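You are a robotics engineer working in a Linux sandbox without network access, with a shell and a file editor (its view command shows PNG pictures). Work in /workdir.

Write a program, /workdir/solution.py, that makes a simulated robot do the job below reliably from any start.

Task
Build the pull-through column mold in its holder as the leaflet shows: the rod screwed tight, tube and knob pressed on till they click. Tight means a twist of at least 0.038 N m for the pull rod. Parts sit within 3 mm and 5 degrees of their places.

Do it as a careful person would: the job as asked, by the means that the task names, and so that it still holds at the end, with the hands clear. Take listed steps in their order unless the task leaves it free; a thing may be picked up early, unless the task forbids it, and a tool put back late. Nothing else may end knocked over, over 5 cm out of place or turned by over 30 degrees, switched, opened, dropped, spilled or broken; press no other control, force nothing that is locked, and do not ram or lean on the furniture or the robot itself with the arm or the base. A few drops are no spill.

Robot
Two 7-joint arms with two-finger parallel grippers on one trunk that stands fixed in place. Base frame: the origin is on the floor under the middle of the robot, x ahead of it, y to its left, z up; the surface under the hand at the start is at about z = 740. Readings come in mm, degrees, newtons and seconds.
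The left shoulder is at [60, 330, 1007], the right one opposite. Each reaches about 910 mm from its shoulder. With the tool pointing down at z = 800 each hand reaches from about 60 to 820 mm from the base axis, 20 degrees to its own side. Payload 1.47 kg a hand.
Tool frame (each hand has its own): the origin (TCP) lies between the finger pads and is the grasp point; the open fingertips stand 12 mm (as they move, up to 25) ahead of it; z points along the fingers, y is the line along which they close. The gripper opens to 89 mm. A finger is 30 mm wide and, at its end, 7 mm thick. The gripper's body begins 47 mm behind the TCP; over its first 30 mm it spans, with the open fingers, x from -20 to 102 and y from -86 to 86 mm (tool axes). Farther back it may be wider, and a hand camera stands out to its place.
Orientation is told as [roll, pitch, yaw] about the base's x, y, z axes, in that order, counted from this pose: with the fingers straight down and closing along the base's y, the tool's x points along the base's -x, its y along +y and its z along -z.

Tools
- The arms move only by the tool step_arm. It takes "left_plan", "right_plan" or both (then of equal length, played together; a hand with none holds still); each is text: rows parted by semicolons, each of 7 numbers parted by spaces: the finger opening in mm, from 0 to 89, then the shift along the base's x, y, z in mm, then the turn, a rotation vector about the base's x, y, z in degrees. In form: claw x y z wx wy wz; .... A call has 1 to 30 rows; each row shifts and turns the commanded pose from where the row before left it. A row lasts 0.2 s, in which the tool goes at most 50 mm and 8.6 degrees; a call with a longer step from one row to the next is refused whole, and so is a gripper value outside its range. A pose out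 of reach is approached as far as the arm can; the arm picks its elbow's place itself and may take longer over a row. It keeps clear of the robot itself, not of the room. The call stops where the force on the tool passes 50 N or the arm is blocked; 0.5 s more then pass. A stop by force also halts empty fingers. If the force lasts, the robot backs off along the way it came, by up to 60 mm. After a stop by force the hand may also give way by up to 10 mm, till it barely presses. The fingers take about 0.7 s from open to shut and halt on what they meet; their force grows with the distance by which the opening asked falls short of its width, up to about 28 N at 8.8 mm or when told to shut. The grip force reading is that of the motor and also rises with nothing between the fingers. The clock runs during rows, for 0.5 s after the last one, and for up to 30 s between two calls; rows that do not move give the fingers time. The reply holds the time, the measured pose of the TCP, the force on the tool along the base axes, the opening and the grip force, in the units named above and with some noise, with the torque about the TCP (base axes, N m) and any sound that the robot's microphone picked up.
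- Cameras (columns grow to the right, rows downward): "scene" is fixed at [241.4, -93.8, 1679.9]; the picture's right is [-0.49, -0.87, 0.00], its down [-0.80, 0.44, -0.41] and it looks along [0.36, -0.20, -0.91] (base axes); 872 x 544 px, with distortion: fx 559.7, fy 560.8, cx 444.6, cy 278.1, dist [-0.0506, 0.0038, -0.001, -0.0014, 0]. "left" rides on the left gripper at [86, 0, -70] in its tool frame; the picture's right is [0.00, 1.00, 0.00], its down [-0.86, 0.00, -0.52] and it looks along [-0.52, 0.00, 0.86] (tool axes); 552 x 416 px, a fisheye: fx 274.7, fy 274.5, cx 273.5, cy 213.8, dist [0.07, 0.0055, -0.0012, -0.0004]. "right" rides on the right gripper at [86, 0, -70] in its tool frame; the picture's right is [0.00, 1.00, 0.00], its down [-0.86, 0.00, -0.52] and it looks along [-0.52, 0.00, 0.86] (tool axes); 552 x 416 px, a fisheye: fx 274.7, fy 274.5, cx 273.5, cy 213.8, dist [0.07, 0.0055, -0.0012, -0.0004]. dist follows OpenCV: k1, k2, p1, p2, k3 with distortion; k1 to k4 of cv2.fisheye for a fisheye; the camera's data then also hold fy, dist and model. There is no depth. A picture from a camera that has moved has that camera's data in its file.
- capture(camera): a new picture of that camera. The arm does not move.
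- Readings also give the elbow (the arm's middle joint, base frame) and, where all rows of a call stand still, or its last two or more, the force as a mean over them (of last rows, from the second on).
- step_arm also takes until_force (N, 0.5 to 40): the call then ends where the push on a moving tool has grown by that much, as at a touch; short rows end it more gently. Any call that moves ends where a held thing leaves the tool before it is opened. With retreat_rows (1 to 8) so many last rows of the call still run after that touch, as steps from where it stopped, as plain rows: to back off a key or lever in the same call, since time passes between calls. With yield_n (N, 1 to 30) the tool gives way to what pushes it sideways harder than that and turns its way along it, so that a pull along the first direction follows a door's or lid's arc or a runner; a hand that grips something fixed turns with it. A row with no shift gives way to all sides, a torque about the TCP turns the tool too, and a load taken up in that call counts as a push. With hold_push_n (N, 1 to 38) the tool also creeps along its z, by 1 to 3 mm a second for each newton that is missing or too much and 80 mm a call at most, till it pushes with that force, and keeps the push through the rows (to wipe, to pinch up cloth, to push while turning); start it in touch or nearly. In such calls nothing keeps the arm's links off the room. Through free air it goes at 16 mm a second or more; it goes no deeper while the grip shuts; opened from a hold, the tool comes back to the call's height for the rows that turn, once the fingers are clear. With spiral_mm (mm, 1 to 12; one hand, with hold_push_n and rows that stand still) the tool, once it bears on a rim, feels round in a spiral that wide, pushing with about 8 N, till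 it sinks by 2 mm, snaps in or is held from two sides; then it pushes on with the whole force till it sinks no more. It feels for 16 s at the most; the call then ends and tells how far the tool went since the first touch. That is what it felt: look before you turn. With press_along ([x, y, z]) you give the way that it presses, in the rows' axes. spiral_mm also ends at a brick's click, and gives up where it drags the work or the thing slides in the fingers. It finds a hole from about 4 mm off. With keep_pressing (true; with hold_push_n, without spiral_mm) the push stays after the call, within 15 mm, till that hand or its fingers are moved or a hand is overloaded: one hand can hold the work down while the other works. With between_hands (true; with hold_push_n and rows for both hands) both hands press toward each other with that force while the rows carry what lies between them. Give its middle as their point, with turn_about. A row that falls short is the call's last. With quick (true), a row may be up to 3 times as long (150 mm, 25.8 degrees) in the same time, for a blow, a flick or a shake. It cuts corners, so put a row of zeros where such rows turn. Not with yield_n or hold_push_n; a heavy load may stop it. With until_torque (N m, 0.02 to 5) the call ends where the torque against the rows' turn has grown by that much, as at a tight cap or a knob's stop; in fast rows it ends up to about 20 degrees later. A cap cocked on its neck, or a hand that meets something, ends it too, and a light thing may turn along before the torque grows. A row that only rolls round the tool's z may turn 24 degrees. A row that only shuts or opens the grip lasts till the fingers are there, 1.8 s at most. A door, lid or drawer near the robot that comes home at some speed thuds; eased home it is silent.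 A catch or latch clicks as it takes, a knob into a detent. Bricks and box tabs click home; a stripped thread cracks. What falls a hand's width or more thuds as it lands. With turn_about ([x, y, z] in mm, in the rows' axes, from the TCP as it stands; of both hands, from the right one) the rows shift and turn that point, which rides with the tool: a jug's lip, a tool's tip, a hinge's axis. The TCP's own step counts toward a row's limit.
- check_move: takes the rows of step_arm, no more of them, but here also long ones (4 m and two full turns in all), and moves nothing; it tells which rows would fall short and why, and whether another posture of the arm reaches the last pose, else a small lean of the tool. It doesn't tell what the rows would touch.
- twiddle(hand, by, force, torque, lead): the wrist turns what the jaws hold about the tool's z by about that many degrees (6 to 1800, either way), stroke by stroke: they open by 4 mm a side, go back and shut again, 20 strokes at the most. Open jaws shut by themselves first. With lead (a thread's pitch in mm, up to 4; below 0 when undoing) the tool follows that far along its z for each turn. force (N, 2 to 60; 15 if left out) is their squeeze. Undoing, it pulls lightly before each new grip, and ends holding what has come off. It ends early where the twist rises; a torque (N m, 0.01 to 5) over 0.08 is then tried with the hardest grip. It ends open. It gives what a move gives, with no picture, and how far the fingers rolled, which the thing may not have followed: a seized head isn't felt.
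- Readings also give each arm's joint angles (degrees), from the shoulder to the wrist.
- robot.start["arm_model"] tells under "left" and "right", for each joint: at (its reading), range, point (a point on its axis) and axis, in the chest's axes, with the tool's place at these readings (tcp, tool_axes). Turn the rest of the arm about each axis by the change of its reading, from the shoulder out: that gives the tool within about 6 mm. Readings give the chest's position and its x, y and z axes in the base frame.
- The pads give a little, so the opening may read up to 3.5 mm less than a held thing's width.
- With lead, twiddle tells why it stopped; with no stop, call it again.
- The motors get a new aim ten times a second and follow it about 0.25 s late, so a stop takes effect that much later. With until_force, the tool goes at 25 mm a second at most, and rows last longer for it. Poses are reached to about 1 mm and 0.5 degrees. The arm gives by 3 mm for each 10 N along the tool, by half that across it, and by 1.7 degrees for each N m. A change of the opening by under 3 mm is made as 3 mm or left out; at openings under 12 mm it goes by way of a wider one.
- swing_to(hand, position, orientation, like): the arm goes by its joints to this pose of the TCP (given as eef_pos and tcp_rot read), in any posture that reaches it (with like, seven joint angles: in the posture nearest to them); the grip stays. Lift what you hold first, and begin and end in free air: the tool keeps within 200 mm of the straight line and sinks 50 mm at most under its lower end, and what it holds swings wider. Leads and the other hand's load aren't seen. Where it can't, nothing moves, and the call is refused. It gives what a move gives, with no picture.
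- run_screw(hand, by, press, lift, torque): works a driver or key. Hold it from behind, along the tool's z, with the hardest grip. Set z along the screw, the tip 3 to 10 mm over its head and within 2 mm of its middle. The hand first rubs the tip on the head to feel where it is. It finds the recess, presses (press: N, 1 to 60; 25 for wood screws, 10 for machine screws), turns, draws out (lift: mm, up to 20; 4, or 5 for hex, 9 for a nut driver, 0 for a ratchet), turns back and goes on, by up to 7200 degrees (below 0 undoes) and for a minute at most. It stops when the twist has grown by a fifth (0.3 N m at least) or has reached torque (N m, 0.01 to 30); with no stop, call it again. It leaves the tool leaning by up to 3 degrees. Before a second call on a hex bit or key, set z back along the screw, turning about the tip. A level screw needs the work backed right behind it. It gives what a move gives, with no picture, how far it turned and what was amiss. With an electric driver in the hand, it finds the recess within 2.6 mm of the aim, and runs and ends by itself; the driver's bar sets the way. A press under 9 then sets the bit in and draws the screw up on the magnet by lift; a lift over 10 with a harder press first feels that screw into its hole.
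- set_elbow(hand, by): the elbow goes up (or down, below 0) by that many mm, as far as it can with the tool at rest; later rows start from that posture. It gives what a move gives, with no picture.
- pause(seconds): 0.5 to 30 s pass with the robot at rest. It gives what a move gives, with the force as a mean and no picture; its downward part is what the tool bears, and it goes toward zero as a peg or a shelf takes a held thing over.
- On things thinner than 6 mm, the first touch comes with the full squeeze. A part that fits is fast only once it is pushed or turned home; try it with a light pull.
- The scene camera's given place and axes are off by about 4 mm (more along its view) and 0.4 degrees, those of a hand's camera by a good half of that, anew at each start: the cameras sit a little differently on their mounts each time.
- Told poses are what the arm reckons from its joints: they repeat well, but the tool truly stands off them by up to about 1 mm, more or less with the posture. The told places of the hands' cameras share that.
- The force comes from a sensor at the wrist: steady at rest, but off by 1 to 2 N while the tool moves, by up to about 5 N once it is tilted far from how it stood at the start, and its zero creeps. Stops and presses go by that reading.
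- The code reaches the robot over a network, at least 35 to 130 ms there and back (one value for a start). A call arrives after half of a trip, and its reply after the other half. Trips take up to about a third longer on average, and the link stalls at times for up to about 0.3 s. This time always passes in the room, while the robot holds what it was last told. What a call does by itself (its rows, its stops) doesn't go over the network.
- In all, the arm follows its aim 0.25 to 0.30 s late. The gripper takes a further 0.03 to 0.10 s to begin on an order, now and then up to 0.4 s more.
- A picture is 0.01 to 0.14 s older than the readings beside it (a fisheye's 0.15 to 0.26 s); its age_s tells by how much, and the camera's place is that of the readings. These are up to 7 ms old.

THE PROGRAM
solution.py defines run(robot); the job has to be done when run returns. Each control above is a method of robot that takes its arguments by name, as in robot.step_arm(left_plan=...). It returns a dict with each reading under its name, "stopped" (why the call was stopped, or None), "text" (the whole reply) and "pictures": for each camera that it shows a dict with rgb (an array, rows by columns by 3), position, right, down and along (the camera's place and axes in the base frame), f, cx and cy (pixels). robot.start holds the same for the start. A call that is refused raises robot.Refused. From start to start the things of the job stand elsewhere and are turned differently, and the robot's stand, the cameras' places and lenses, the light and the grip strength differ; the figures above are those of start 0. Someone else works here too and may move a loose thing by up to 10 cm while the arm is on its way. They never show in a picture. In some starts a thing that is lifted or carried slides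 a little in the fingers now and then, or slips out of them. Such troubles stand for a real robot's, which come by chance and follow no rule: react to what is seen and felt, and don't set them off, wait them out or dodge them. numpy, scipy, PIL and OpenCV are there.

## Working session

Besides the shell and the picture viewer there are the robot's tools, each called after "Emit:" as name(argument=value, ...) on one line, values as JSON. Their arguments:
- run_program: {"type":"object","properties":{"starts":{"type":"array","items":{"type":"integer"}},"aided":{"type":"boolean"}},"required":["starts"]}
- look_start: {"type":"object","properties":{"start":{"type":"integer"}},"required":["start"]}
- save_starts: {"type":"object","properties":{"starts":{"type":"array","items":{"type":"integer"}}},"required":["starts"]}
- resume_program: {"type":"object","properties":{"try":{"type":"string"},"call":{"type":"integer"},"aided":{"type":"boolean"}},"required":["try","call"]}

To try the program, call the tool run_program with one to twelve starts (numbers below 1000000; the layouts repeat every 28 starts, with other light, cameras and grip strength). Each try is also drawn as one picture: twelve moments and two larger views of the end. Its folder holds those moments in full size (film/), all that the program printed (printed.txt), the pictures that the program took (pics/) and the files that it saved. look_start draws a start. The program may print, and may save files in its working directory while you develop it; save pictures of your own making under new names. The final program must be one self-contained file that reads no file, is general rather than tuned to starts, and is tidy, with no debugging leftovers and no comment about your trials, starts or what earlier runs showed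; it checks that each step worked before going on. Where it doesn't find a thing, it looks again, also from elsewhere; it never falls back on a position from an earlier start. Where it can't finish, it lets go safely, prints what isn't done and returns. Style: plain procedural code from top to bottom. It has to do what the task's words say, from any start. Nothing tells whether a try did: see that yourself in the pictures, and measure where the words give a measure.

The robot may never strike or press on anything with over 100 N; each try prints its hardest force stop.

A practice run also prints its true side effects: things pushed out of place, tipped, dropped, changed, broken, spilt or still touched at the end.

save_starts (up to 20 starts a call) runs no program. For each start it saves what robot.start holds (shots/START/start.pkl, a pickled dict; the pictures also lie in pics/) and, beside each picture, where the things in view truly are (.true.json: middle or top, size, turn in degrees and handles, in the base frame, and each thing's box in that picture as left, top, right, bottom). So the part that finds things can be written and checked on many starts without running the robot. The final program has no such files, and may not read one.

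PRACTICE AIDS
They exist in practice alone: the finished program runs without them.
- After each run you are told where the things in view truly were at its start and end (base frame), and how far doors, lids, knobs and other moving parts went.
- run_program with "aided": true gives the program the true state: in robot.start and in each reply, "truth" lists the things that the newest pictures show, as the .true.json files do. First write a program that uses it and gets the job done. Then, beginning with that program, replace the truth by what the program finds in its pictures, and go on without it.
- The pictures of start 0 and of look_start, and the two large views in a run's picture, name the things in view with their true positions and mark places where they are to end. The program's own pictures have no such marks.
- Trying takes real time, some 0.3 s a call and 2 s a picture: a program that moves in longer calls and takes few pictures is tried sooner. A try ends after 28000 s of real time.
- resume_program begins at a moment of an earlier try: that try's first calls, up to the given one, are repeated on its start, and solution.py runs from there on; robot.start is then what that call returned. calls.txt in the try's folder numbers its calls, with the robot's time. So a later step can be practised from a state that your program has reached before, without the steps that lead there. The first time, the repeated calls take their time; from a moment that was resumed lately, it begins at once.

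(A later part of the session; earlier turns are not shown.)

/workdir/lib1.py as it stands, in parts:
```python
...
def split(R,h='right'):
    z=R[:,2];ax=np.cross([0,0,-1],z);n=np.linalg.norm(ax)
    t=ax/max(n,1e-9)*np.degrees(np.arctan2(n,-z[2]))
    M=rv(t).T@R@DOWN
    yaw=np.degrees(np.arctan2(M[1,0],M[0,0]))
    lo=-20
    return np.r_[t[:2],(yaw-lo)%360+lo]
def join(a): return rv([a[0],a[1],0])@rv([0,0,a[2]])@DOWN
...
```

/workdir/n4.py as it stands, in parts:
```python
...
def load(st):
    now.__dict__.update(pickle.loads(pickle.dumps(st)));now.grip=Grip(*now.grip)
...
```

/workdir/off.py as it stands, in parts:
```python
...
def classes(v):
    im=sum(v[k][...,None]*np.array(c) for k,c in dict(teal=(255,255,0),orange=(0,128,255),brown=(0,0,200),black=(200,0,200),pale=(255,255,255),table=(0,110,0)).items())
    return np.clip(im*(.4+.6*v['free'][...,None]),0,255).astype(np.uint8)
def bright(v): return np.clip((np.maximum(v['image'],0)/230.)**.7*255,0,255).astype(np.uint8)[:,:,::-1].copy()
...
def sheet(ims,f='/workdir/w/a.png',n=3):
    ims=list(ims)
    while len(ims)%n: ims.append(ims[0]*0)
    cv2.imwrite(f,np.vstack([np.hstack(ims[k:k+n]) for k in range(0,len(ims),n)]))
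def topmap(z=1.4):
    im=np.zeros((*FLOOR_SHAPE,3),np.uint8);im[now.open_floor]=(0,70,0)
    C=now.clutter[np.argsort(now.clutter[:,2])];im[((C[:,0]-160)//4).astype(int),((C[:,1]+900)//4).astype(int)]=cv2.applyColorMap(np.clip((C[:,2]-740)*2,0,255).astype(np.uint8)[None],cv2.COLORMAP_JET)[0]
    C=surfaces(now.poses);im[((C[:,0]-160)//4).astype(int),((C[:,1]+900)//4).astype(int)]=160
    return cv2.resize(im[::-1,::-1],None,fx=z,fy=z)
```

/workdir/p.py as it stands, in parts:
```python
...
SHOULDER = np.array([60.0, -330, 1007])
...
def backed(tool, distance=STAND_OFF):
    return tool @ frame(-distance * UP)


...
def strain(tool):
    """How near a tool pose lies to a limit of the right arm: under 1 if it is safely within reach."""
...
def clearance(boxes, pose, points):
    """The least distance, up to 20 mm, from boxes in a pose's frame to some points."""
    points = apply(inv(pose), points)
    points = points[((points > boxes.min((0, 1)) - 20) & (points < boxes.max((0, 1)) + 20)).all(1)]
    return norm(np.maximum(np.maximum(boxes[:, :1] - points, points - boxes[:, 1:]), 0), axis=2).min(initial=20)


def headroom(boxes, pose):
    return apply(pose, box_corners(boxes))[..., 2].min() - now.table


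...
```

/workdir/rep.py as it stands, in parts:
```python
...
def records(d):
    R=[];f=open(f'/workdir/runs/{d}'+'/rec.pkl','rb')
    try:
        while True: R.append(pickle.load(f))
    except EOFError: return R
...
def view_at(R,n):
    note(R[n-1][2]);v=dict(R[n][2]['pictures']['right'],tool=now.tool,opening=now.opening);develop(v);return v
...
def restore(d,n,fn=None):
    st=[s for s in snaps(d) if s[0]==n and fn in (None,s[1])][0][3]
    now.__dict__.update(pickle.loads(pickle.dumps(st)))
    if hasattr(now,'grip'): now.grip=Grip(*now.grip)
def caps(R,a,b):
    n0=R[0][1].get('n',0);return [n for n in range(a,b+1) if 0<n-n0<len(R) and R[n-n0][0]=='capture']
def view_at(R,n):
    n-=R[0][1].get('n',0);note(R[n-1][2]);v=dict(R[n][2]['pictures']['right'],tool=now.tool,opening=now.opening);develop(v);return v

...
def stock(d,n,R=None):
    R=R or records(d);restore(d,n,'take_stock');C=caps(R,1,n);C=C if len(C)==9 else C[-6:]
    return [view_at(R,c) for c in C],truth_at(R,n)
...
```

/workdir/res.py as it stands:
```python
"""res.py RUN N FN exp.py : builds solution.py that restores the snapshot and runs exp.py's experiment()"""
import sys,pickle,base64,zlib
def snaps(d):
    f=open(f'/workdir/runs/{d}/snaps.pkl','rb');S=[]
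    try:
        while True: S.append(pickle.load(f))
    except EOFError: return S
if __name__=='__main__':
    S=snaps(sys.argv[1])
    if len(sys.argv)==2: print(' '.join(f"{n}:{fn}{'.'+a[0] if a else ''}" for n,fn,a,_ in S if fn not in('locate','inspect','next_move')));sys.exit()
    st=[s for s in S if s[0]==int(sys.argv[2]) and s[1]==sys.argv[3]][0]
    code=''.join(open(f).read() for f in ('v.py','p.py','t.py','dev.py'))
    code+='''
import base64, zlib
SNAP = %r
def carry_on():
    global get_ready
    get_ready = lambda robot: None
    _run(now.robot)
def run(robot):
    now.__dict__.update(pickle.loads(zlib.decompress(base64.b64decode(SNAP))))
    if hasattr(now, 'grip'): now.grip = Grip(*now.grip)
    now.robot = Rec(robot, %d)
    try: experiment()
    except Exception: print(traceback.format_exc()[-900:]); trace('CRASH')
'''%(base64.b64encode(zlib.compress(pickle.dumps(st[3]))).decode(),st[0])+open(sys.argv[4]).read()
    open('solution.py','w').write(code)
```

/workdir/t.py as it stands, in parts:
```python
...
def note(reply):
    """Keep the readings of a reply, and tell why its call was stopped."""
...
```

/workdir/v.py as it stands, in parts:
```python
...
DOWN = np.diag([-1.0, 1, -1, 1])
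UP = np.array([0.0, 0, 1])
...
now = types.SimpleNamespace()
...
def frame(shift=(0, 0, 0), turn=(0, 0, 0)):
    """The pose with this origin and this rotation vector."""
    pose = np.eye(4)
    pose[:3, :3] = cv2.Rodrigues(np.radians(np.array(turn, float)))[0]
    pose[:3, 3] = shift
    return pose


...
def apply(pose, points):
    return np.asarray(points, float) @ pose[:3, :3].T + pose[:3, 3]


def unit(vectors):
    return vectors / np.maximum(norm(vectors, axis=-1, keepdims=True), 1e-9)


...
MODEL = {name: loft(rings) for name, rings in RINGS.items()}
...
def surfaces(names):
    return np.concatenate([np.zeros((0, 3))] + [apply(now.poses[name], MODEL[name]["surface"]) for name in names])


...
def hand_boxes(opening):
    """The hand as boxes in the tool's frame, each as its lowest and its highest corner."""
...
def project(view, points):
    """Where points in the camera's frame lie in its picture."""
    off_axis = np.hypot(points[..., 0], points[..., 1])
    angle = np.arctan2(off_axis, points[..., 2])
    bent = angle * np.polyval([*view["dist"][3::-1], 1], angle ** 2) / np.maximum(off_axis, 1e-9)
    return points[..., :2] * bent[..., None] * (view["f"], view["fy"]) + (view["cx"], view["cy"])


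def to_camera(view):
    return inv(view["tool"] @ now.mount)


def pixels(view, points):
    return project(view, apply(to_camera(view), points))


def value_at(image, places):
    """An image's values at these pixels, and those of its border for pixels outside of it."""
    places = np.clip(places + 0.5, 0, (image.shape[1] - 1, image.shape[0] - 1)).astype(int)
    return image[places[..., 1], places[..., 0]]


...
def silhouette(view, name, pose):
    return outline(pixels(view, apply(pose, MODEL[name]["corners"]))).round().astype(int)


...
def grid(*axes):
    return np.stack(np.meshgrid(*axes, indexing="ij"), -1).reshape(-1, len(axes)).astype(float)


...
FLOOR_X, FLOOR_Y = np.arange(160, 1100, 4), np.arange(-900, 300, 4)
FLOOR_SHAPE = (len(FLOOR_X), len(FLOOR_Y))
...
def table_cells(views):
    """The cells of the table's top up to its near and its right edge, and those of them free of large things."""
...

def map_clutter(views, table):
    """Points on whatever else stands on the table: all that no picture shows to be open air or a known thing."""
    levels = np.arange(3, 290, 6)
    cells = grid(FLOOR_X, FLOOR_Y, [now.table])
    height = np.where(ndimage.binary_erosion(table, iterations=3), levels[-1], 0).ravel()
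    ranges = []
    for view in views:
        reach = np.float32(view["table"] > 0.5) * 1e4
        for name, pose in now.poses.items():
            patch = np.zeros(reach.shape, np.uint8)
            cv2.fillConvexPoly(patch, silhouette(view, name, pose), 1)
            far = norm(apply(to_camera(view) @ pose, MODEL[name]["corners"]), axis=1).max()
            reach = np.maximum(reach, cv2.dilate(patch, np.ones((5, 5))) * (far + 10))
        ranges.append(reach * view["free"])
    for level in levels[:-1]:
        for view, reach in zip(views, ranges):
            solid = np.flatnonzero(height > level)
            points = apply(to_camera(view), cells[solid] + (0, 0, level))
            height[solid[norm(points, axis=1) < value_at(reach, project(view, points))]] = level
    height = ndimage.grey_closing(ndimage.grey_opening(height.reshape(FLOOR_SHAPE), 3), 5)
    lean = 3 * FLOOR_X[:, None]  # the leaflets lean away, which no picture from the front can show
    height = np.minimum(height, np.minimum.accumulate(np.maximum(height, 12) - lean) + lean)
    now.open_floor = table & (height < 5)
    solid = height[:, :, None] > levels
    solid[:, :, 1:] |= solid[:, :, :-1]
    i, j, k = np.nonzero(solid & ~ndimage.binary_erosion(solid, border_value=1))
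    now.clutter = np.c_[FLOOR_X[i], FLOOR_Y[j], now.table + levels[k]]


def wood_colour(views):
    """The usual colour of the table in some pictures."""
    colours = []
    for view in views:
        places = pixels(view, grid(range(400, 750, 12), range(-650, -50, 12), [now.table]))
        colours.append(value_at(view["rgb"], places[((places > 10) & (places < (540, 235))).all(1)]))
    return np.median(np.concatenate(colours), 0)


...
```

View /workdir/runs/028_start23/film.png

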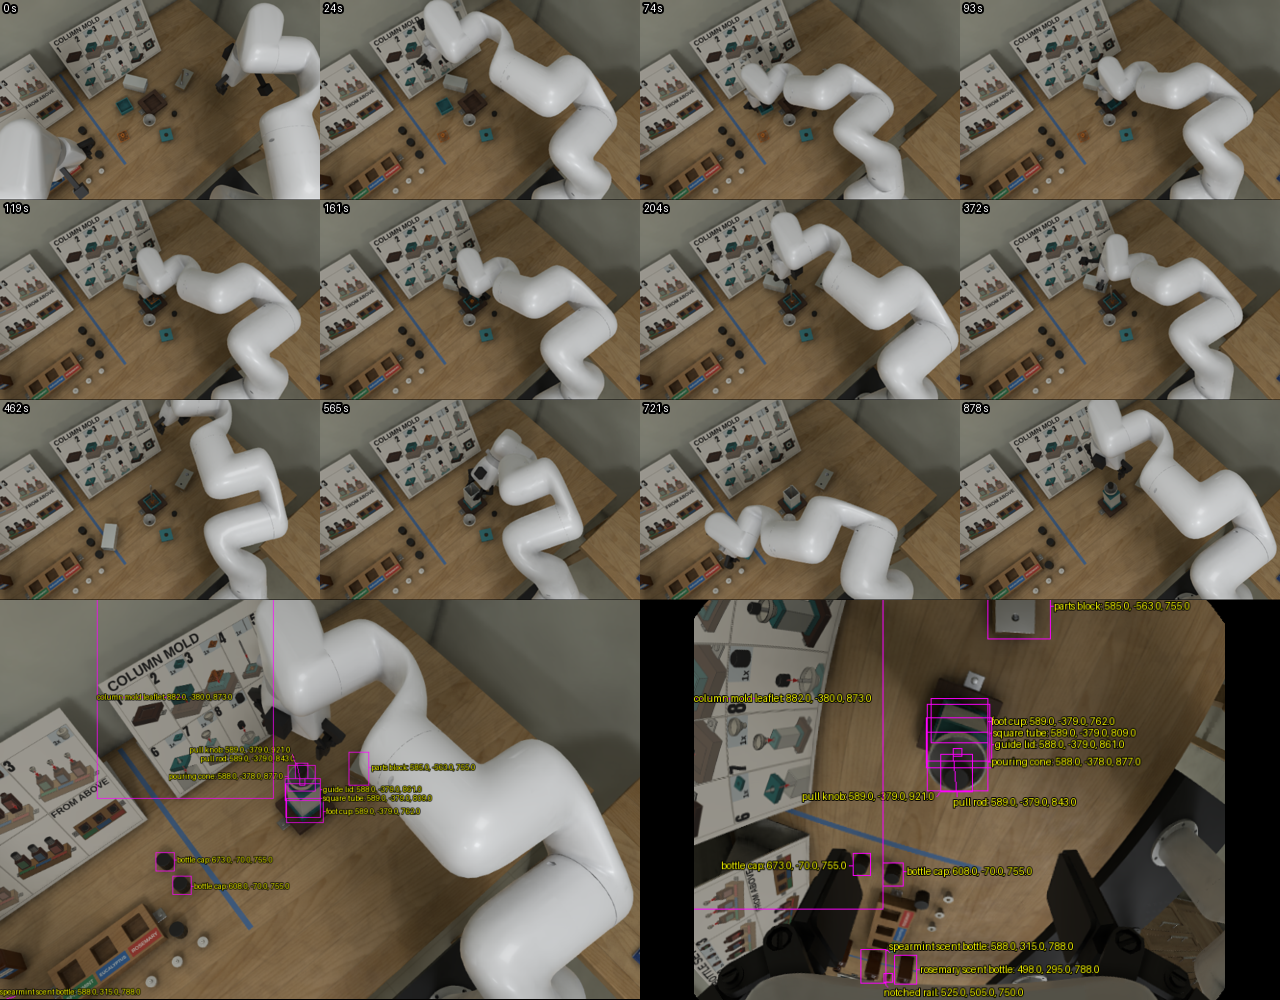

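```bash
cd /workdir && cat > q1.py <<'E'
from rep import *
R=records('028_start19')
for n in list(range(270,282))+[285,288,291,294]:
    k,kw,r=R[n]
    if k!='capture': print(n,r['right_eef_pos'],r['right_tcp_rot'],r['right_joint angles'],r['right_elbow'])
print(R[279][2]['text'])
print(R[279][1])
print(R[0][2]['arm_model']['right'])
E
python q1.py; grep route runs/028_start19/log.txt | tail -12
cat > q2.py <<'E'
import glob,re
for d in sorted(glob.glob('runs/02[0178]_*'),key=lambda d:(int(d.split('start')[1]),d)):
    out=[]
    for l in open(d+'/log.txt'):
        w=l.split()
        if w[1]=='gripped': out.append(w[2])
        elif w[1]=='load':
            v=[list(map(float,x.split())) for x in re.findall(r'\[(.*?)\]',l)]
            if max(map(abs,v[0]))>2 or max(map(abs,v[1]))>3: out[-1]+='~%.0f'%sum(x*x for x in v[0])**.5
        elif 'slipped' in l: out[-1]+='!!'
    print(d[5:],' '.join(out))
E
python q2.py
```

```text
271 [465.8, -348.6, 815.1] [0.0, 45.1, -164.7] [-83.9, -19.6, 82.7, 157.0, 129.5, 33.8, -132.1] [102.0, -233.0, 1285.0]
272 [465.7, -348.6, 815.1] [0.0, 45.0, -164.7] [-83.9, -19.6, 82.7, 157.0, 129.4, 33.8, -131.9] [102.0, -233.0, 1285.0]
274 [465.7, -348.6, 815.1] [0.0, 45.0, -164.7] [-83.9, -19.6, 82.7, 157.0, 129.4, 33.8, -131.9] [102.0, -233.0, 1285.0]
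275 [473.1, -347.0, 808.3] [-0.1, 45.1, -165.3] [-91.3, -19.4, 90.5, 155.3, 131.9, 33.8, -133.5] [114.9, -232.9, 1283.0]
276 [510.5, -336.5, 769.0] [0.0, 45.1, -165.2] [-111.1, -33.5, 113.1, 148.3, 138.3, 42.7, -129.4] [169.2, -181.0, 1240.1]
277 [510.4, -336.6, 769.1] [0.0, 45.1, -165.2] [-111.0, -33.4, 113.1, 148.4, 138.3, 42.6, -129.4] [169.2, -181.0, 1240.1]
278 [510.2, -337.4, 814.7] [0.0, 45.0, -165.3] [-101.2, -21.4, 101.8, 148.7, 130.4, 32.1, -128.8] [133.0, -225.0, 1276.1]
279 [403.0, -304.7, 814.8] [-1.9, 41.2, -176.8] [-171.6, 10.9, 175.6, 160.1, 175.8, 10.4, -175.8] [56.9, -334.9, 1305.0]
280 [403.1, -304.7, 814.9] [-1.9, 41.2, -176.8] [-171.6, 10.9, 175.6, 160.1, 175.8, 10.4, -175.8] [56.9, -334.9, 1305.0]
281 [388.6, -523.4, 1048.8] [-12.0, 25.6, -162.8] [-93.9, 78.3, 126.8, 104.8, 123.9, -94.6, -175.2] [83.0, -612.9, 1097.1]
285 [479.8, -329.7, 1039.7] [0.4, 14.9, -180.0] [-63.2, 45.2, 105.6, 102.6, 125.8, -81.9, -132.7] [194.0, -484.0, 1223.9]
288 [480.0, -100.6, 1039.9] [0.1, 14.9, 180.0] [-13.2, 40.6, 82.3, 83.1, 126.1, -84.4, -112.8] [263.0, -323.9, 1225.0]
291 [577.9, -100.4, 1039.9] [-0.2, 14.9, 179.9] [16.5, 56.9, 59.3, 27.0, 121.6, -95.4, -141.2] [296.9, -213.0, 1145.1]
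294 [480.2, -559.2, 1039.1] [0.2, 15.1, -179.7] [-79.7, 45.1, 89.6, 82.6, 133.2, -79.9, -175.4] [149.2, -525.0, 1213.0]
time_s: 644.4
left_eef_pos: [379.9, 380.0, 1100.1]
left_tcp_rot: [0.1, 0.3, 179.9]
left_contact_force: [-0.1, 0.1, 0.2]
left_moment: [0.0, -0.02, 0.0]
left_opening: 88.8
left_grip_force: 0.1
left_joint angles: [-7.6, -29.7, -1.0, 122.8, -0.4, 86.7, -8.6]
left_elbow: [-38.9, 318.1, 1287.9]
right_eef_pos: [403.0, -304.7, 814.8]
right_tcp_rot: [-1.9, 41.2, -176.8]
right_contact_force: [0.8, 0.5, -1.1]
right_moment: [-0.04, 0.02, -0.05]
right_opening: 42.8
right_grip_force: 28.1
right_joint angles: [-171.6, 10.9, 175.6, 160.1, 175.8, 10.4, -175.8]
right_elbow: [56.9, -334.9, 1305.0]
right hand out of reach, approached as far as the arm can: row 6 (row 6: joint 3, 5, 7 at its end (1 is at the shoulder); short by 18.0 mm and 6.0 degrees)
right joints allow a turn about the tool's z of: [350.0, 0.0]
chest position: [-0.0, -0.0, 1006.9]
chest axes: [[1.0, 0.0, 0.0], [0.0, 1.0, 0.0], [0.0, 0.0, 1.0]]
{'right_plan': '0.000 -36.662 0.570 0.000 -0.000 0.000 0.000;0.000 -36.662 0.570 0.000 -0.000 0.000 0.000;0.000 -36.662 0.570 0.000 -0.000 0.000 0.000;0.000 0.811 15.945 0.000 0.102 1.924 -5.226;0.000 0.811 15.945 0.000 0.033 1.561 -5.342;0.000 0.811 15.945 0.000 -0.043 1.191 -5.432;0.000 0.811 15.945 0.000 -0.127 0.818 -5.496;0.000 0.811 15.945 0.000 -0.217 0.443 -5.535;0.000 0.811 15.945 0.000 -0.314 0.068 -5.547;0.000 0.811 15.945 0.000 -0.417 -0.306 -5.533;0.000 0.811 15.945 0.000 -0.525 -0.676 -5.492;0.000 0.811 15.945 0.000 -0.638 -1.041 -5.426;0.000 0.811 15.945 0.000 -0.755 -1.399 -5.333;0.000 0.811 15.945 0.000 -0.877 -1.748 -5.216;0.000 32.972 16.041 -3.438 -0.000 0.000 -0.000;0.000 32.972 16.041 -3.438 -0.000 0.000 -0.000;0.000 32.972 16.041 -3.438 -0.000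 0.000 -0.000'}
{'at': [-61.93, -9.68, 40.41, 121.91, 6.96, 65.76, 155.22], 'range': [[-175.0, 175.0], [-116.0, 118.0], [-175.0, 175.0], [-3.0, 181.0], [-175.0, 175.0], [-95.0, 178.0], [-175.0, 175.0]], 'point': [[60.0, -330.0, 0.0], [60.0, -330.0, 0.0], [36.8, -286.5, 288.8], [85.4, -305.3, 295.5], [401.4, -440.9, 224.4], [401.4, -440.9, 224.4], [470.3, -472.6, 127.3]], 'axis': [[0.0, 0.0, 1.0], [0.8824, 0.4706, 0.0], [-0.0791, 0.1484, 0.9858], [0.3712, 0.9221, -0.109], [0.8272, -0.3817, -0.4123], [0.4195, 0.9077, 0.0013], [-0.0011, 0.002, -1.0]], 'slides': [False, False, False, False, False, False, False], 'tcp': [470.1, -472.3, -22.5], 'tool_axes': [[-1.0, 0.0004, 0.0011], [0.0004, 1.0, 0.002], [-0.0011, 0.002, -1.0]]}
280 route 0 0 14 20.00
284 route 0 0 14 20.00
287 route 0 0 14 20.00
290 route 0 0 14 20.00
293 route 0 0 14 20.00
296 route 0 0 14 20.00
299 route 0 0 14 20.00
302 route 0 0 14 20.00
305 route 0 0 14 20.00
308 route 0 0 14 20.00
311 route 0 0 14 20.00
314 route 0 0 14 20.00
020_start1 cup screen rod tube
021_start1 cup screen rod tube lid cone knob
020_start2 cup screen rod tube
021_start2 cup screen screen~3 rod tube lid cone knob
020_start3 cup cup cup
021_start3 cup screen rod tube lid!! lid lid lid lid lid!! lid lid cone knob!! knob
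020_start4 cup screen rod tube~4 lid!! lid!! lid lid lid lid~4 lid!!
020_start5 cup screen rod tube lid cone knob
020_start6 cup screen rod tube
021_start6 cup screen rod tube lid cone knob
021_start7 cup screen rod tube lid cone knob
021_start8 cup screen screen rod tube lid cone knob
021_start9 cup screen rod tube lid cone knob
021_start10 cup screen rod tube lid cone knob
021_start11 cup~3 screen screen rod tube lid~5 cone knob
021_start12 cup screen rod tube lid cone knob
021_start13 cup screen rod tube lid lid~6 cone knob
021_start14 cup screen rod tube lid cone cone knob
027_start15 cup screen rod~5 rod tube lid~5 cone knob
027_start16 cup screen rod tube lid cone knob
027_start17 cup screen rod tube lid~3 cone knob
027_start18 cup~4 screen rod
028_start18 cup screen rod tube!! tube~3~5 lid cone~3 knob
027_start19 cup screen~5
028_start19 cup screen rod tube lid!! lid!! lid!! lid!!
027_start20 cup screen rod tube~5 lid cone cone knob
027_start21 cup screen rod tube lid cone knob
027_start22 cup screen~6
028_start22 cup screen rod tube~4 lid!! lid cone knob
027_start23 cup screen~4 rod~27
028_start23 cup~4 screen rod tube tube~8 lid!! lid!! lid cone knob
027_start24 cup screen rod tube lid cone knob
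027_start25 cup screen rod tube~7~5 lid!! lid cone knob
027_start26 cup screen~3 rod tube~3 lid!! knob lid!! lid cone~5 knob
028_start27 cup screen rod tube lid cone knob
028_start28 cup screen rod tube lid cone knob
```

```bash
cd /workdir && cat > q3.py <<'E'
from rep import *
d='028_start23';R=records(d)
restore(d,181,'next_move')
C=now.clutter;m=norm(C[:,:2]-(543,-70),axis=1)<30
print(C[m][:,2].max(),C[m].min(0),C[m].max(0), now.table)
for n in range(181,192):
    k,kw,r=R[n]
    if k!='capture':
        note(r);print(n,r['right_eef_pos'],r['right_tcp_rot'],r['right_opening'],r['right_contact_force'],clearance(hand_boxes(now.opening),now.tool,C),headroom(hand_boxes(now.opening),now.tool),r['stopped'])
ims=[bright(view_at(R,c)) for c in caps(R,160,212)]
print(caps(R,160,212))
sheet([ims[k] for k in (0,3,7,10,14)]+[cv2.resize(topmap(),(552,416))],n=3)
E
python q3.py
```

```text
755.9877035761441 [532.   -68.   743.99] [552.   -56.   755.99] 740.9877035761441
182 [510.5, -85.9, 802.3] [-0.3, 60.0, 136.6] 88.8 [0.8, -0.3, -0.3] 20.0 41.707806350508804 None
183 [510.2, -86.4, 802.3] [-0.2, 59.8, 136.7] 88.8 [1.0, -0.5, -0.2] 20.0 41.74268663700036 None
184 [510.2, -86.4, 802.4] [-0.2, 59.8, 136.7] 88.8 [1.0, -0.4, -0.2] 20.0 41.842686637000384 None
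186 [510.2, -86.4, 802.4] [-0.2, 59.8, 136.7] 64.0 [1.0, -0.3, -0.3] 20.0 37.90734925810443 None
187 [517.1, -93.5, 796.7] [-0.4, 60.3, 136.6] 64.0 [0.5, -0.6, -0.1] 20.0 32.224503746935625 None
188 [526.7, -101.5, 792.0] [-0.8, 60.5, 136.1] 64.0 [1.3, -1.3, 2.3] 20.0 27.425837875521324 stopped in row 5 (right hand): the force on the tool changed by as much as was asked; the commanded pose now lies on the row's line, as far along as the tool got
189 [533.0, -106.3, 788.9] [-1.8, 60.5, 135.5] 64.0 [1.0, -0.7, 0.2] 20.0 23.994638150472383 stopped in row 11 (right hand): the force on the tool changed by as much as was asked; the commanded pose now lies on the row's line, as far along as the tool got
190 [509.6, -87.7, 801.5] [0.1, 60.0, 137.3] 64.0 [1.0, -0.6, -0.5] 20.0 37.07489196886161 None
191 [509.6, -87.7, 801.4] [0.1, 60.0, 137.3] 88.8 [1.0, -0.4, -0.5] 20.0 40.89744200599023 None
[160, 163, 166, 169, 172, 175, 178, 181, 185, 194, 197, 200, 203, 206, 209, 212]
```

View /workdir/w/a.png

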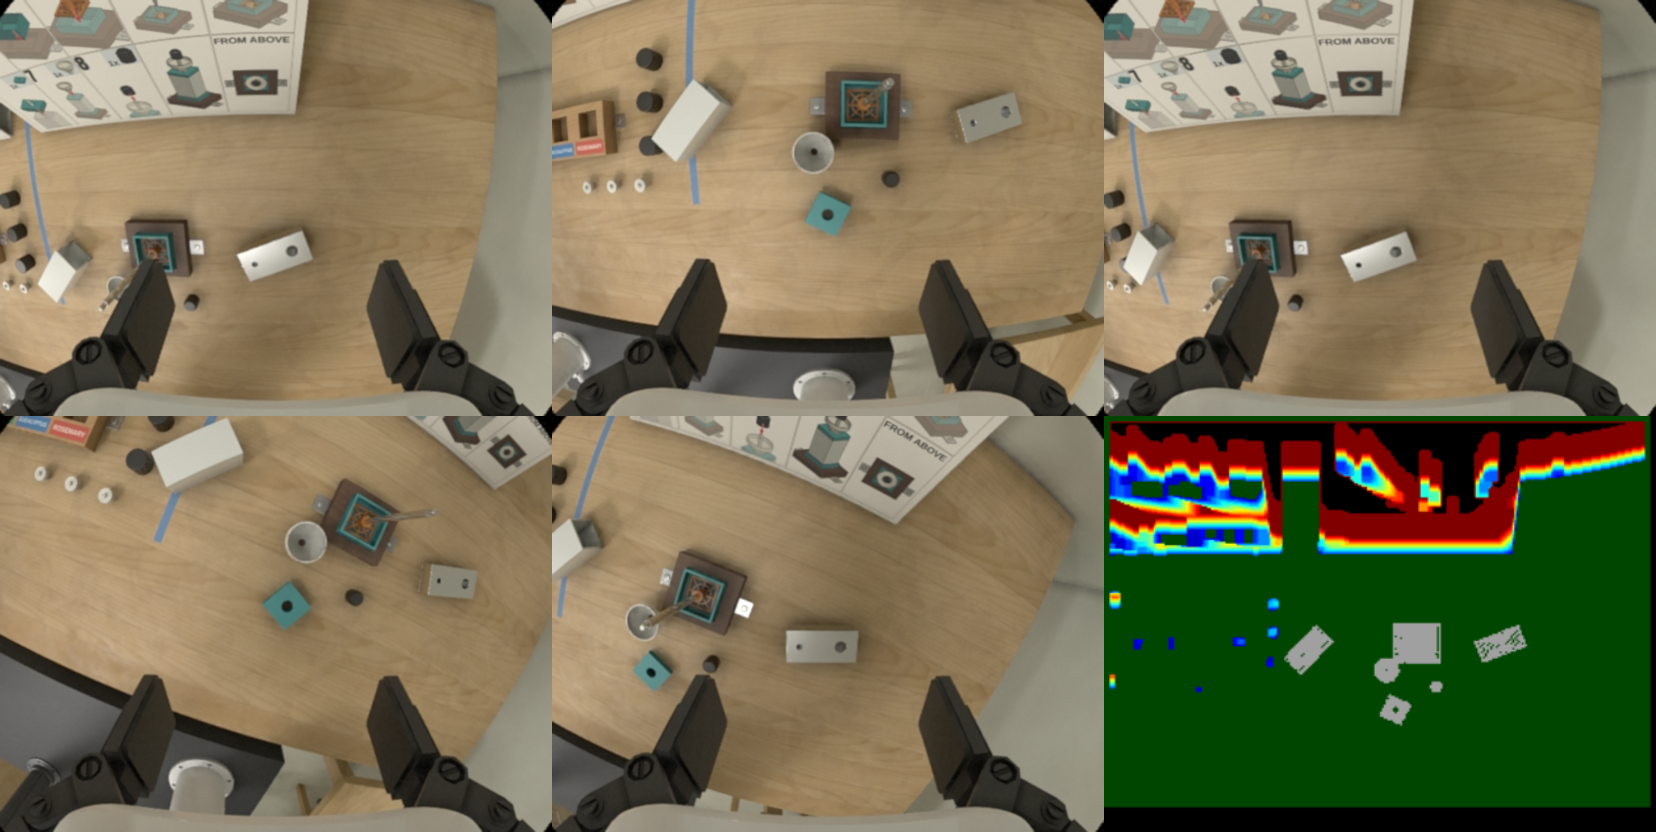

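```bash
cd /workdir
cat > q4.py <<'E'
from rep import *
rows=[]
for d in sorted(glob.glob('runs/02[1678]_*')):
    d=d[5:];R=records(d)
    for n,(k,kw,r) in enumerate(R):
        if k=='step_arm' and n>4:
            rows.append((d,n,r['right_eef_pos'],r['right_tcp_rot'],r['right_joint angles'],'out of reach' in r['text']))
pickle.dump(rows,open('w/joints.pkl','wb'))
E
python q4.py; cat > q5.py <<'E'
from rep import *
rows=pickle.load(open('w/joints.pkl','rb'))
def est(tool):
    ahead = tool[:3, 2]
    forearm = flange = backed(tool, 246.6)[:3, 3] - SHOULDER
    for _ in range(3):
        outward = unit(forearm - forearm @ ahead * ahead)
        wrist = flange - 76.3 * outward
        line, length = unit(wrist), norm(wrist)
        droop = np.arccos(min((length ** 2 + 351.1 ** 2 - 297.7 ** 2) / (2 * length * 351.1), 1)) + np.radians(12.75)
        forearm = np.cos(droop) * line - np.sin(droop) * unit(UP - line[2] * line)
    bend, roll = np.degrees(np.arccos(np.clip((forearm @ ahead, outward @ tool[:3, 0]), -1, 1)))
    side=unit(np.cross(UP,line))
    j5=np.degrees(np.arccos(np.clip(unit(np.cross(forearm,ahead))@side,-1,1)))
    return j5,bend,roll,length
A=[]
for d,n,p,r,J,oor in rows:
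    T=frame(p,Rotation.from_euler('xyz',r,degrees=True).as_rotvec(degrees=True))@DOWN
    A.append((*est(T),strain(T),*J,oor))
A=np.array(A)
for lo in range(0,180,10):
    m=(A[:,0]>=lo)&(A[:,0]<lo+10)
    if m.any(): print(lo,m.sum(),'J5',np.percentile(abs(A[m,9]),[0,50,100]),'J6',np.percentile(A[m,10],[0,50,100]),'J3',np.percentile(abs(A[m,7]),[50,100]),'strain',A[m,4].max().round(2),A[m,-1].sum(),sorted({rows[k][0] for k in np.flatnonzero(m)}) if lo>=80 else '')
print([(rows[k][:2],A[k,4].round(2)) for k in np.flatnonzero(A[:,-1])])
E
python q5.py; grep route runs/028_start19/log.txt | grep "^27"; grep -h route runs/02[1678]*/log.txt | awk '$6<$5-0.01' | wc -l;  grep route runs/02[1678]*/log.txt | awk '$6<$5-0.01' | head -40
```

```text
0 6961 J5 [  0.   12.6 143.1] J6 [-95.9  63.  133.8] J3 [ 28.8 154.3] strain 1.1 30.0 
10 183 J5 [  0.2  30.3 126.8] J6 [-85.   76.6 126.2] J3 [ 47.  152.4] strain 1.07 22.0 
20 90 J5 [  1.   34.1 123.9] J6 [-94.6  85.6 122.8] J3 [ 18.8 126.8] strain 0.82 1.0 
30 306 J5 [ 1.9  35.75 91.3 ] J6 [ 27.1  66.6 116.2] J3 [ 11.4 123.3] strain 0.98 0.0 
40 245 J5 [ 3.3 45.9 80.5] J6 [ 17.9  78.6 122.9] J3 [ 14.6 147.4] strain 1.0 0.0 
50 197 J5 [ 3.3 39.7 80.4] J6 [ 20.6  80.4 108.9] J3 [108.3 151. ] strain 0.97 0.0 
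60 42 J5 [24.8 60.6 94.7] J6 [ 15.    49.95 103.1 ] J3 [ 23.  148.8] strain 0.97 0.0 
70 48 J5 [ 31.   72.1 110.7] J6 [ 20.3   63.55 103.4 ] J3 [ 23.4 145.6] strain 0.94 0.0 
80 39 J5 [ 78.1  86.5 120.3] J6 [29.8 56.  98.1] J3 [ 11.  127.5] strain 0.96 0.0 ['021_start10', '021_start12', '021_start3', '026_start0', '026_start1', '026_start5', '027_start16', '027_start21', '028_start18', '028_start22']
90 22 J5 [ 85.1   92.05 114.6 ] J6 [11.3 52.2 78.7] J3 [ 40.55 108.4 ] strain 0.98 0.0 ['021_start12', '021_start3', '026_start1', '026_start7', '027_start15', '027_start16', '028_start18', '028_start22']
100 9 J5 [ 91.1 100.5 125.7] J6 [ 6.  19.9 83.8] J3 [ 77.3 106.9] strain 0.94 0.0 ['026_start1', '026_start2', '026_start7', '027_start15', '027_start23']
110 24 J5 [108.9  125.25 148.  ] J6 [ 16.2  59.6 109.5] J3 [ 87.8 137.5] strain 0.99 0.0 ['021_start14', '021_start3', '026_start1', '026_start2', '026_start5', '026_start7']
120 13 J5 [115.5 124.4 148.3] J6 [28.6 43.  98.9] J3 [ 90.2 140.2] strain 1.0 0.0 ['021_start14', '021_start3', '026_start2', '026_start5']
140 4 J5 [129.4  129.95 131.9 ] J6 [32.1 33.8 33.8] J3 [ 86.6 101.8] strain 1.0 0.0 ['028_start19']
150 8 J5 [138.3  147.65 148.  ] J6 [28.4  34.05 42.7 ] J3 [ 28.85 113.1 ] strain 0.99 0.0 ['027_start25', '028_start19']
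170 2 J5 [175.8 175.8 175.8] J6 [10.4 10.4 10.4] J3 [175.6 175.6] strain 1.25 1.0 ['028_start19']
[(('021_start3', 395), np.float64(0.75)), (('027_start19', 229), np.float64(1.07)), (('027_start19', 230), np.float64(1.07)), (('027_start19', 231), np.float64(1.07)), (('027_start19', 233), np.float64(1.06)), (('027_start19', 234), np.float64(1.07)), (('027_start19', 235), np.float64(1.07)), (('027_start19', 237), np.float64(1.07)), (('027_start19', 238), np.float64(1.07)), (('027_start19', 239), np.float64(1.07)), (('027_start19', 241), np.float64(1.07)), (('027_start19', 242), np.float64(1.07)), (('027_start19', 243), np.float64(1.07)), (('027_start19', 245), np.float64(1.07)), (('027_start19', 246), np.float64(1.07)), (('027_start19', 247), np.float64(1.07)), (('027_start19', 249), np.float64(1.07)), (('027_start19', 250), np.float64(1.07)), (('027_start19', 251), np.float64(1.07)), (('027_start19', 253), np.float64(1.07)), (('027_start19', 254), np.float64(1.07)), (('027_start19', 255), np.float64(1.07)), (('027_start22', 287), np.float64(1.07)), (('027_start22', 288), np.float64(1.07)), (('027_start22', 289), np.float64(1.07)), (('027_start22', 291), np.float64(1.06)), (('027_start22', 292), np.float64(1.07)), (('027_start22', 293), np.float64(1.06)), (('027_start22', 295), np.float64(1.07)), (('027_start22', 296), np.float64(1.07)), (('027_start22', 297), np.float64(1.07)), (('027_start22', 299), np.float64(1.07)), (('027_start22', 300), np.float64(1.07)), (('027_start22', 301), np.float64(1.07)), (('027_start22', 303), np.float64(1.07)), (('027_start22', 304), np.float64(1.07)), (('027_start22', 305), np.float64(1.07)), (('027_start22', 307), np.float64(1.07)), (('027_start22', 308), np.float64(1.07)), (('027_start22', 309), np.float64(1.07)), (('027_start22', 311),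 np.float64(1.07)), (('027_start22', 312), np.float64(1.07)), (('027_start22', 313), np.float64(1.07)), (('028_start19', 279), np.float64(1.25)), (('028_start19', 281), np.float64(0.46)), (('028_start19', 291), np.float64(0.21)), (('028_start19', 292), np.float64(0.21)), (('028_start19', 293), np.float64(0.22)), (('028_start19', 303), np.float64(0.21)), (('028_start19', 304), np.float64(0.22)), (('028_start19', 305), np.float64(0.22)), (('028_start19', 315), np.float64(0.21)), (('028_start19', 316), np.float64(0.22)), (('028_start19', 317), np.float64(0.22))]
27 route 0 0 14 20.00
270 route 250 110 14 -130.58
278 route 250 110 14 -82.39
20
runs/026_start5/log.txt:153 route 250 110 14 4.44
runs/027_start19/log.txt:228 route 250 110 -1.00 -41.22
runs/027_start19/log.txt:232 route 250 110 -1.00 -41.22
runs/027_start19/log.txt:236 route 250 110 -1.00 -41.22
runs/027_start19/log.txt:240 route 250 110 -1.00 -41.22
runs/027_start19/log.txt:244 route 250 110 -1.00 -41.22
runs/027_start19/log.txt:248 route 250 110 -1.00 -41.22
runs/027_start19/log.txt:252 route 250 110 -1.00 -41.22
runs/027_start22/log.txt:286 route 250 110 14 -17.01
runs/027_start22/log.txt:290 route 250 110 14 -17.01
runs/027_start22/log.txt:294 route 250 110 14 -17.01
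runs/027_start22/log.txt:298 route 250 110 14 -17.01
runs/027_start22/log.txt:302 route 250 110 14 -17.01
runs/027_start22/log.txt:306 route 250 110 14 -17.01
runs/027_start22/log.txt:310 route 250 110 14 -17.01
runs/027_start23/log.txt:491 route 250 110 14 1.54
runs/027_start25/log.txt:127 route 250 110 14 -20.35
runs/027_start25/log.txt:135 route 250 110 14 -35.75
runs/028_start19/log.txt:270 route 250 110 14 -130.58
runs/028_start19/log.txt:278 route 250 110 14 -82.39
```

```bash
cd /workdir && cp v.py w/v_c6.py && cp p.py w/p_c6.py && cp t.py w/t_c6.py && cat > q6.py <<'E'
from rep import *
def carve(views, table, known, erode):
    levels = np.arange(3, 290, 6)
    cells = grid(FLOOR_X, FLOOR_Y, [now.table])
    height = np.where(ndimage.binary_erosion(table, iterations=3), levels[-1], 0).ravel()
    ranges = []
    for view in views:
        reach = cv2.erode(np.float32(view["table"] > 0.5), np.ones((erode,erode))) * 1e4
        for name, pose in now.poses.items() if known else ():
            patch = np.zeros(reach.shape, np.uint8)
            cv2.fillConvexPoly(patch, silhouette(view, name, pose), 1)
            far = norm(apply(to_camera(view) @ pose, MODEL[name]["corners"]), axis=1).max()
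            reach = np.maximum(reach, cv2.dilate(patch, np.ones((4+erode, 4+erode))) * (far + 10))
        ranges.append(reach * view["free"])
    for level in levels[:-1]:
        for view, reach in zip(views, ranges):
            solid = np.flatnonzero(height > level)
            points = apply(to_camera(view), cells[solid] + (0, 0, level))
            height[solid[norm(points, axis=1) < value_at(reach, project(view, points))]] = level
    return height.reshape(FLOOR_SHAPE)
def pic(h):
    im=cv2.applyColorMap(np.clip(h*4,0,255).astype(np.uint8),cv2.COLORMAP_JET);im[h<5]=0
    C=surfaces(now.poses);i,j=((C[:,0]-158)//4).astype(int),((C[:,1]+902)//4).astype(int);im[i,j]=im[i,j]//2+70
    return cv2.resize(im[40:170,70:][::-1,::-1],None,fx=2.4,fy=2.4,interpolation=cv2.INTER_NEAREST)
if __name__=='__main__':
  ims=[]
  for d,n in (('028_start23',181),('028_start19',None),('028_start28',None)):
    R=records(d);n=n or [s[0] for s in snaps(d) if s[1]=='take_stock'][0]
    V,_=stock(d,n,R);restore(d,n,'next_move')
    table,floor=table_cells(V)
    ims+=[pic(carve(V,table,k,e)) for k,e in ((1,1),(1,3),(0,3))]
  sheet(ims)
  sheet([classes(v) for v in V[1:5]]+[bright(v) for v in V[2:4]],'w/b.png')
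E
python q6.py
```

```text
(no output)
```

View /workdir/w/a.png

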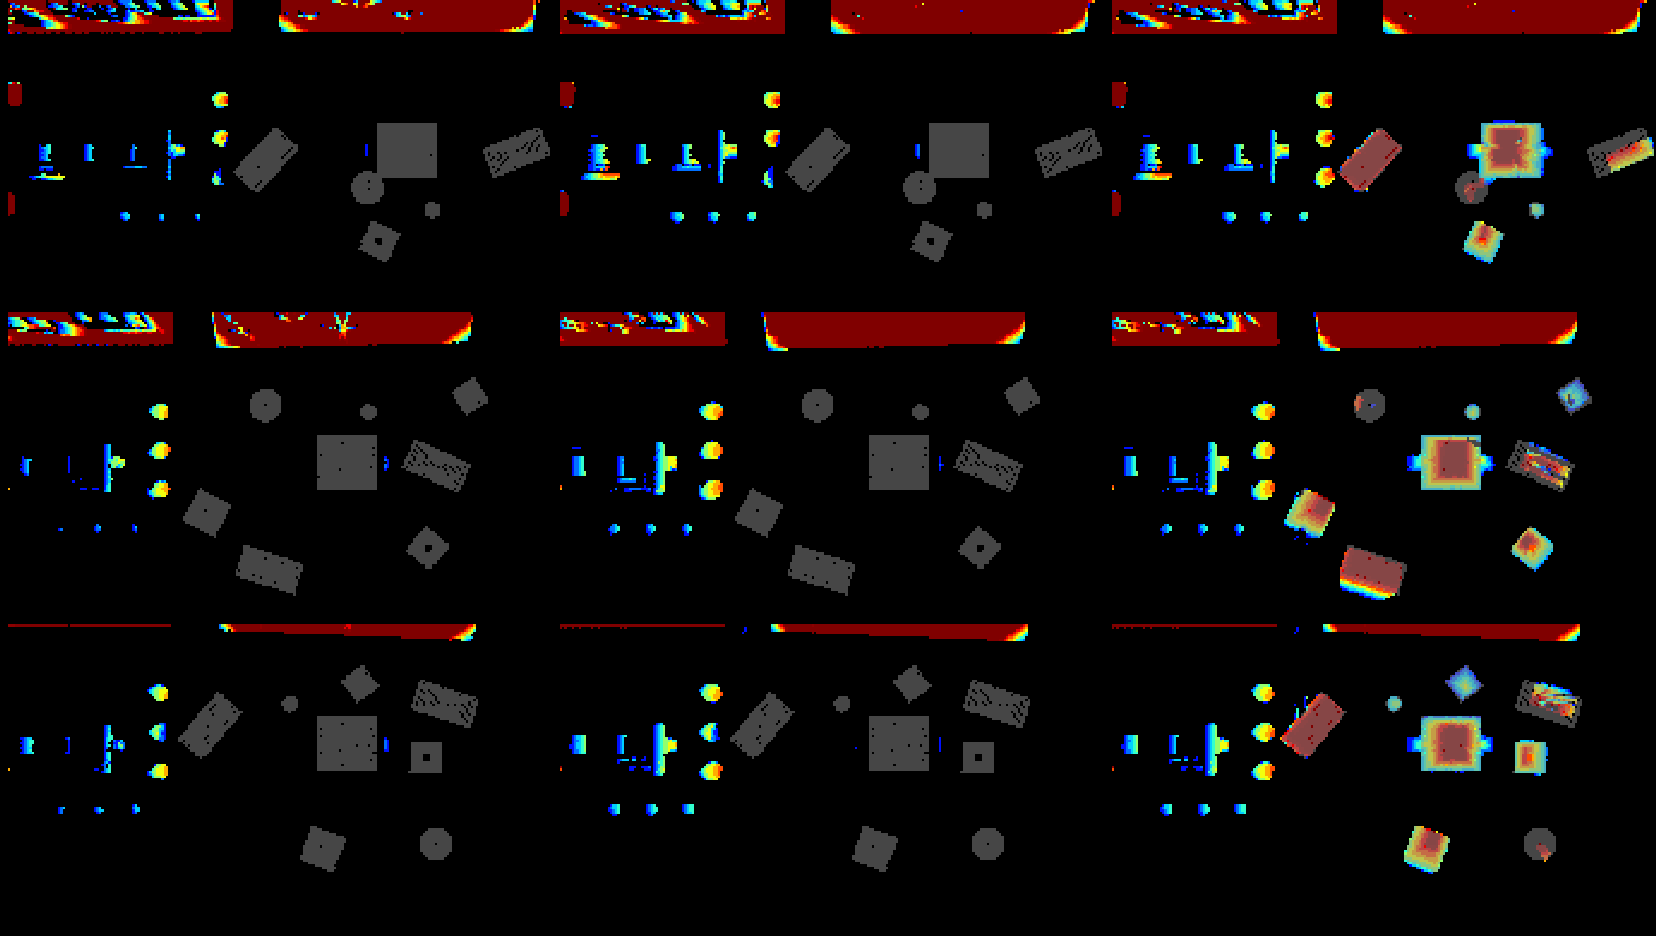

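View /workdir/w/b.png

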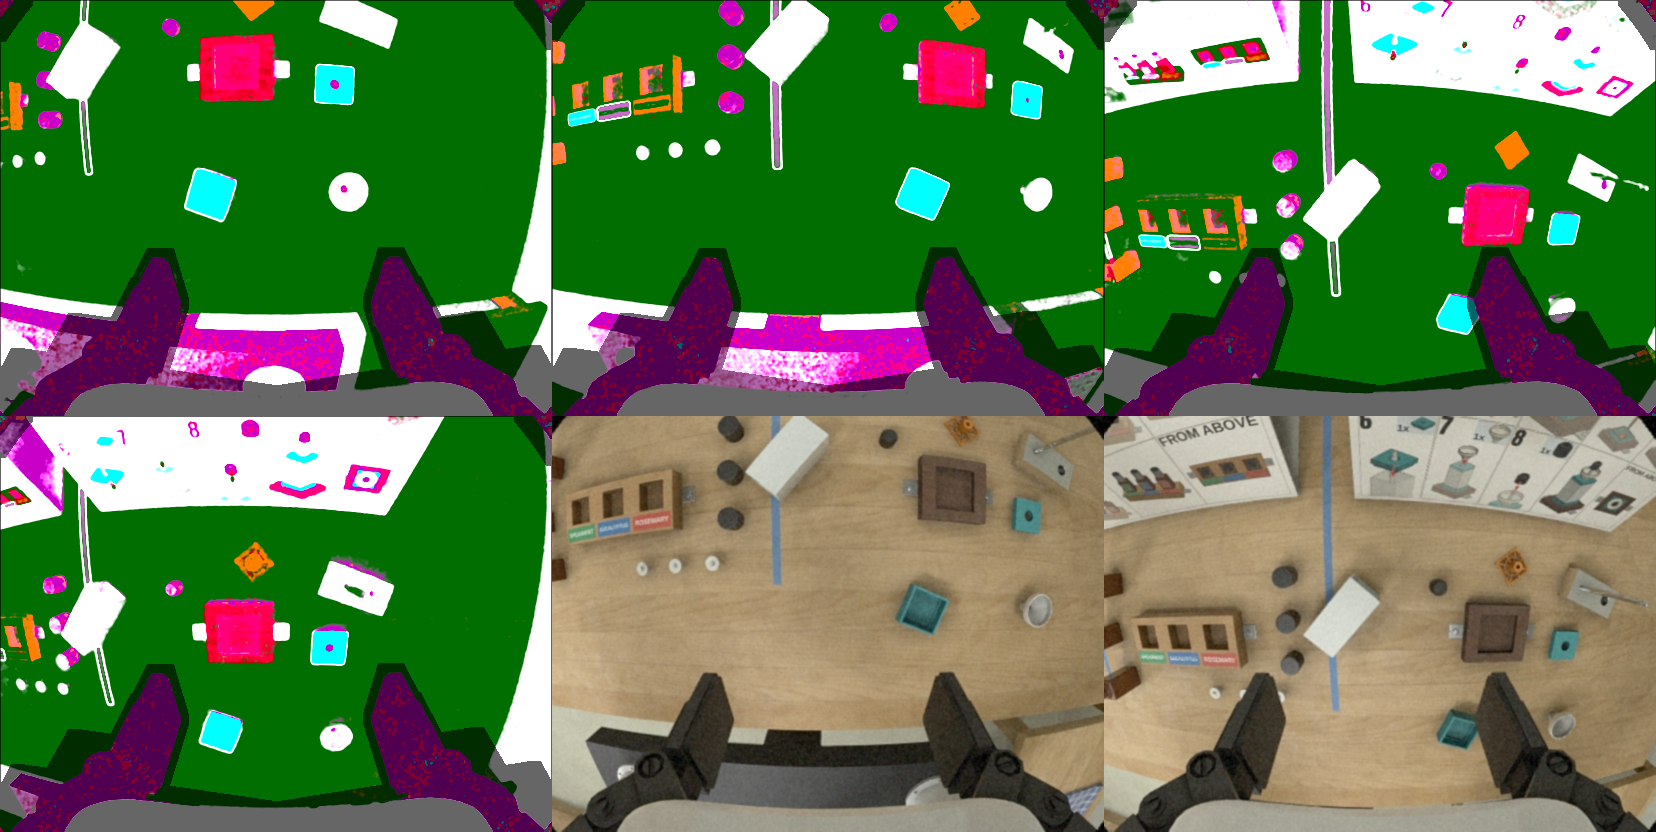

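```bash
cd /workdir && python - <<'E'
s=open('v.py').read()
a=s.index('def map_clutter');b=s.index('def wood_colour')
s=s[:a]+'''def footprints(names):
    """The cells of the table that lie under some known things or right beside them."""
    return KDTree(surfaces(names)[:, :2]).query(grid(FLOOR_X, FLOOR_Y), distance_upper_bound=6)[0].reshape(FLOOR_SHAPE) < 6


def map_clutter(views, table):
    """Points on whatever else stands on the table: all the room through which no picture shows bare wood."""
    levels = np.arange(3, 290, 6)
    cells = grid(FLOOR_X, FLOOR_Y, [now.table])
    height = np.where(ndimage.binary_erosion(table, iterations=3) & ~footprints(now.poses), levels[-1], 0).ravel()
    bare = [cv2.erode(view["table"], np.ones((3, 3))) * view["free"] > 0.5 for view in views]
    for level, (view, wood) in itertools.product(levels[:-1], zip(views, bare)):
        solid = np.flatnonzero(height > level)
        height[solid[value_at(wood, pixels(view, cells[solid] + level * UP))]] = level
    height = ndimage.grey_closing(ndimage.grey_opening(height.reshape(FLOOR_SHAPE), 2), 5)
    lean = 3 * FLOOR_X[:, None]  # the leaflets lean away, which no picture from the front can show
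    height = np.minimum(height, np.minimum.accumulate(np.maximum(height, 40) - lean) + lean)
    now.open_floor = table & (height < 5)
    solid = height[:, :, None] > levels
    solid[:, :, 1:] |= solid[:, :, :-1]
    i, j, k = np.nonzero(solid & ~ndimage.binary_erosion(solid, border_value=1))
    now.clutter = np.c_[FLOOR_X[i], FLOOR_Y[j], now.table + levels[k]]


'''+s[b:]
open('v.py','w').write(s)
E
cat > q7.py <<'E'
from rep import *
def pic():
    h=np.zeros(FLOOR_SHAPE);C=now.clutter[np.argsort(now.clutter[:,2])];h[((C[:,0]-160)//4).astype(int),((C[:,1]+900)//4).astype(int)]=C[:,2]-now.table
    im=cv2.applyColorMap(np.clip(h*4,0,255).astype(np.uint8),cv2.COLORMAP_JET);im[h<2]=0
    C=surfaces(now.poses);i,j=((C[:,0]-158)//4).astype(int),((C[:,1]+902)//4).astype(int);im[i,j]=im[i,j]//2+70
    im=im[40:185,60:265][::-1,::-1].copy();im[0]=im[:,0]=255
    return im
ims=[];out=[]
for d in sorted(glob.glob('runs/02[1678]_*')):
    d=d[5:];R=records(d);S=snaps(d)
    ns=[s[0] for s in S if s[1]=='take_stock']
    for n in sorted({ns[0],ns[len(ns)//2],ns[-1]}):
        nxt=[s for s in S if s[0]==n and s[1]=='bring']
        if not nxt: continue
        V,_=stock(d,n,R);restore(d,n,'bring')
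        table,floor=table_cells(V);map_clutter(V,table)
        im=pic();cv2.putText(im,f'{d} {n}',(2,140),0,.35,(255,255,255));ims.append(im)
        out.append((d,n,{k:tuple(v) if k=='grip' else v for k,v in now.__dict__.items()}))
pickle.dump(out,open('w/stocks.pkl','wb'))
print(len(ims));sheet(ims[:48],n=8);sheet(ims[48:],'w/b.png',n=8)
E
time python q7.py
```

```text
Traceback (most recent call last):
  File "/workdir/q7.py", line 17, in <module>
    im=pic();cv2.putText(im,f'{d} {n}',(2,140),0,.35,(255,255,255));ims.append(im)
  File "/workdir/q7.py", line 5, in pic
    C=surfaces(now.poses);i,j=((C[:,0]-158)//4).astype(int),((C[:,1]+902)//4).astype(int);im[i,j]=im[i,j]//2+70
                                                                                                  ~~^^^^^
IndexError: index 305 is out of bounds for axis 1 with size 300

real	0m19.754s
user	0m21.645s
sys	0m2.095s
```

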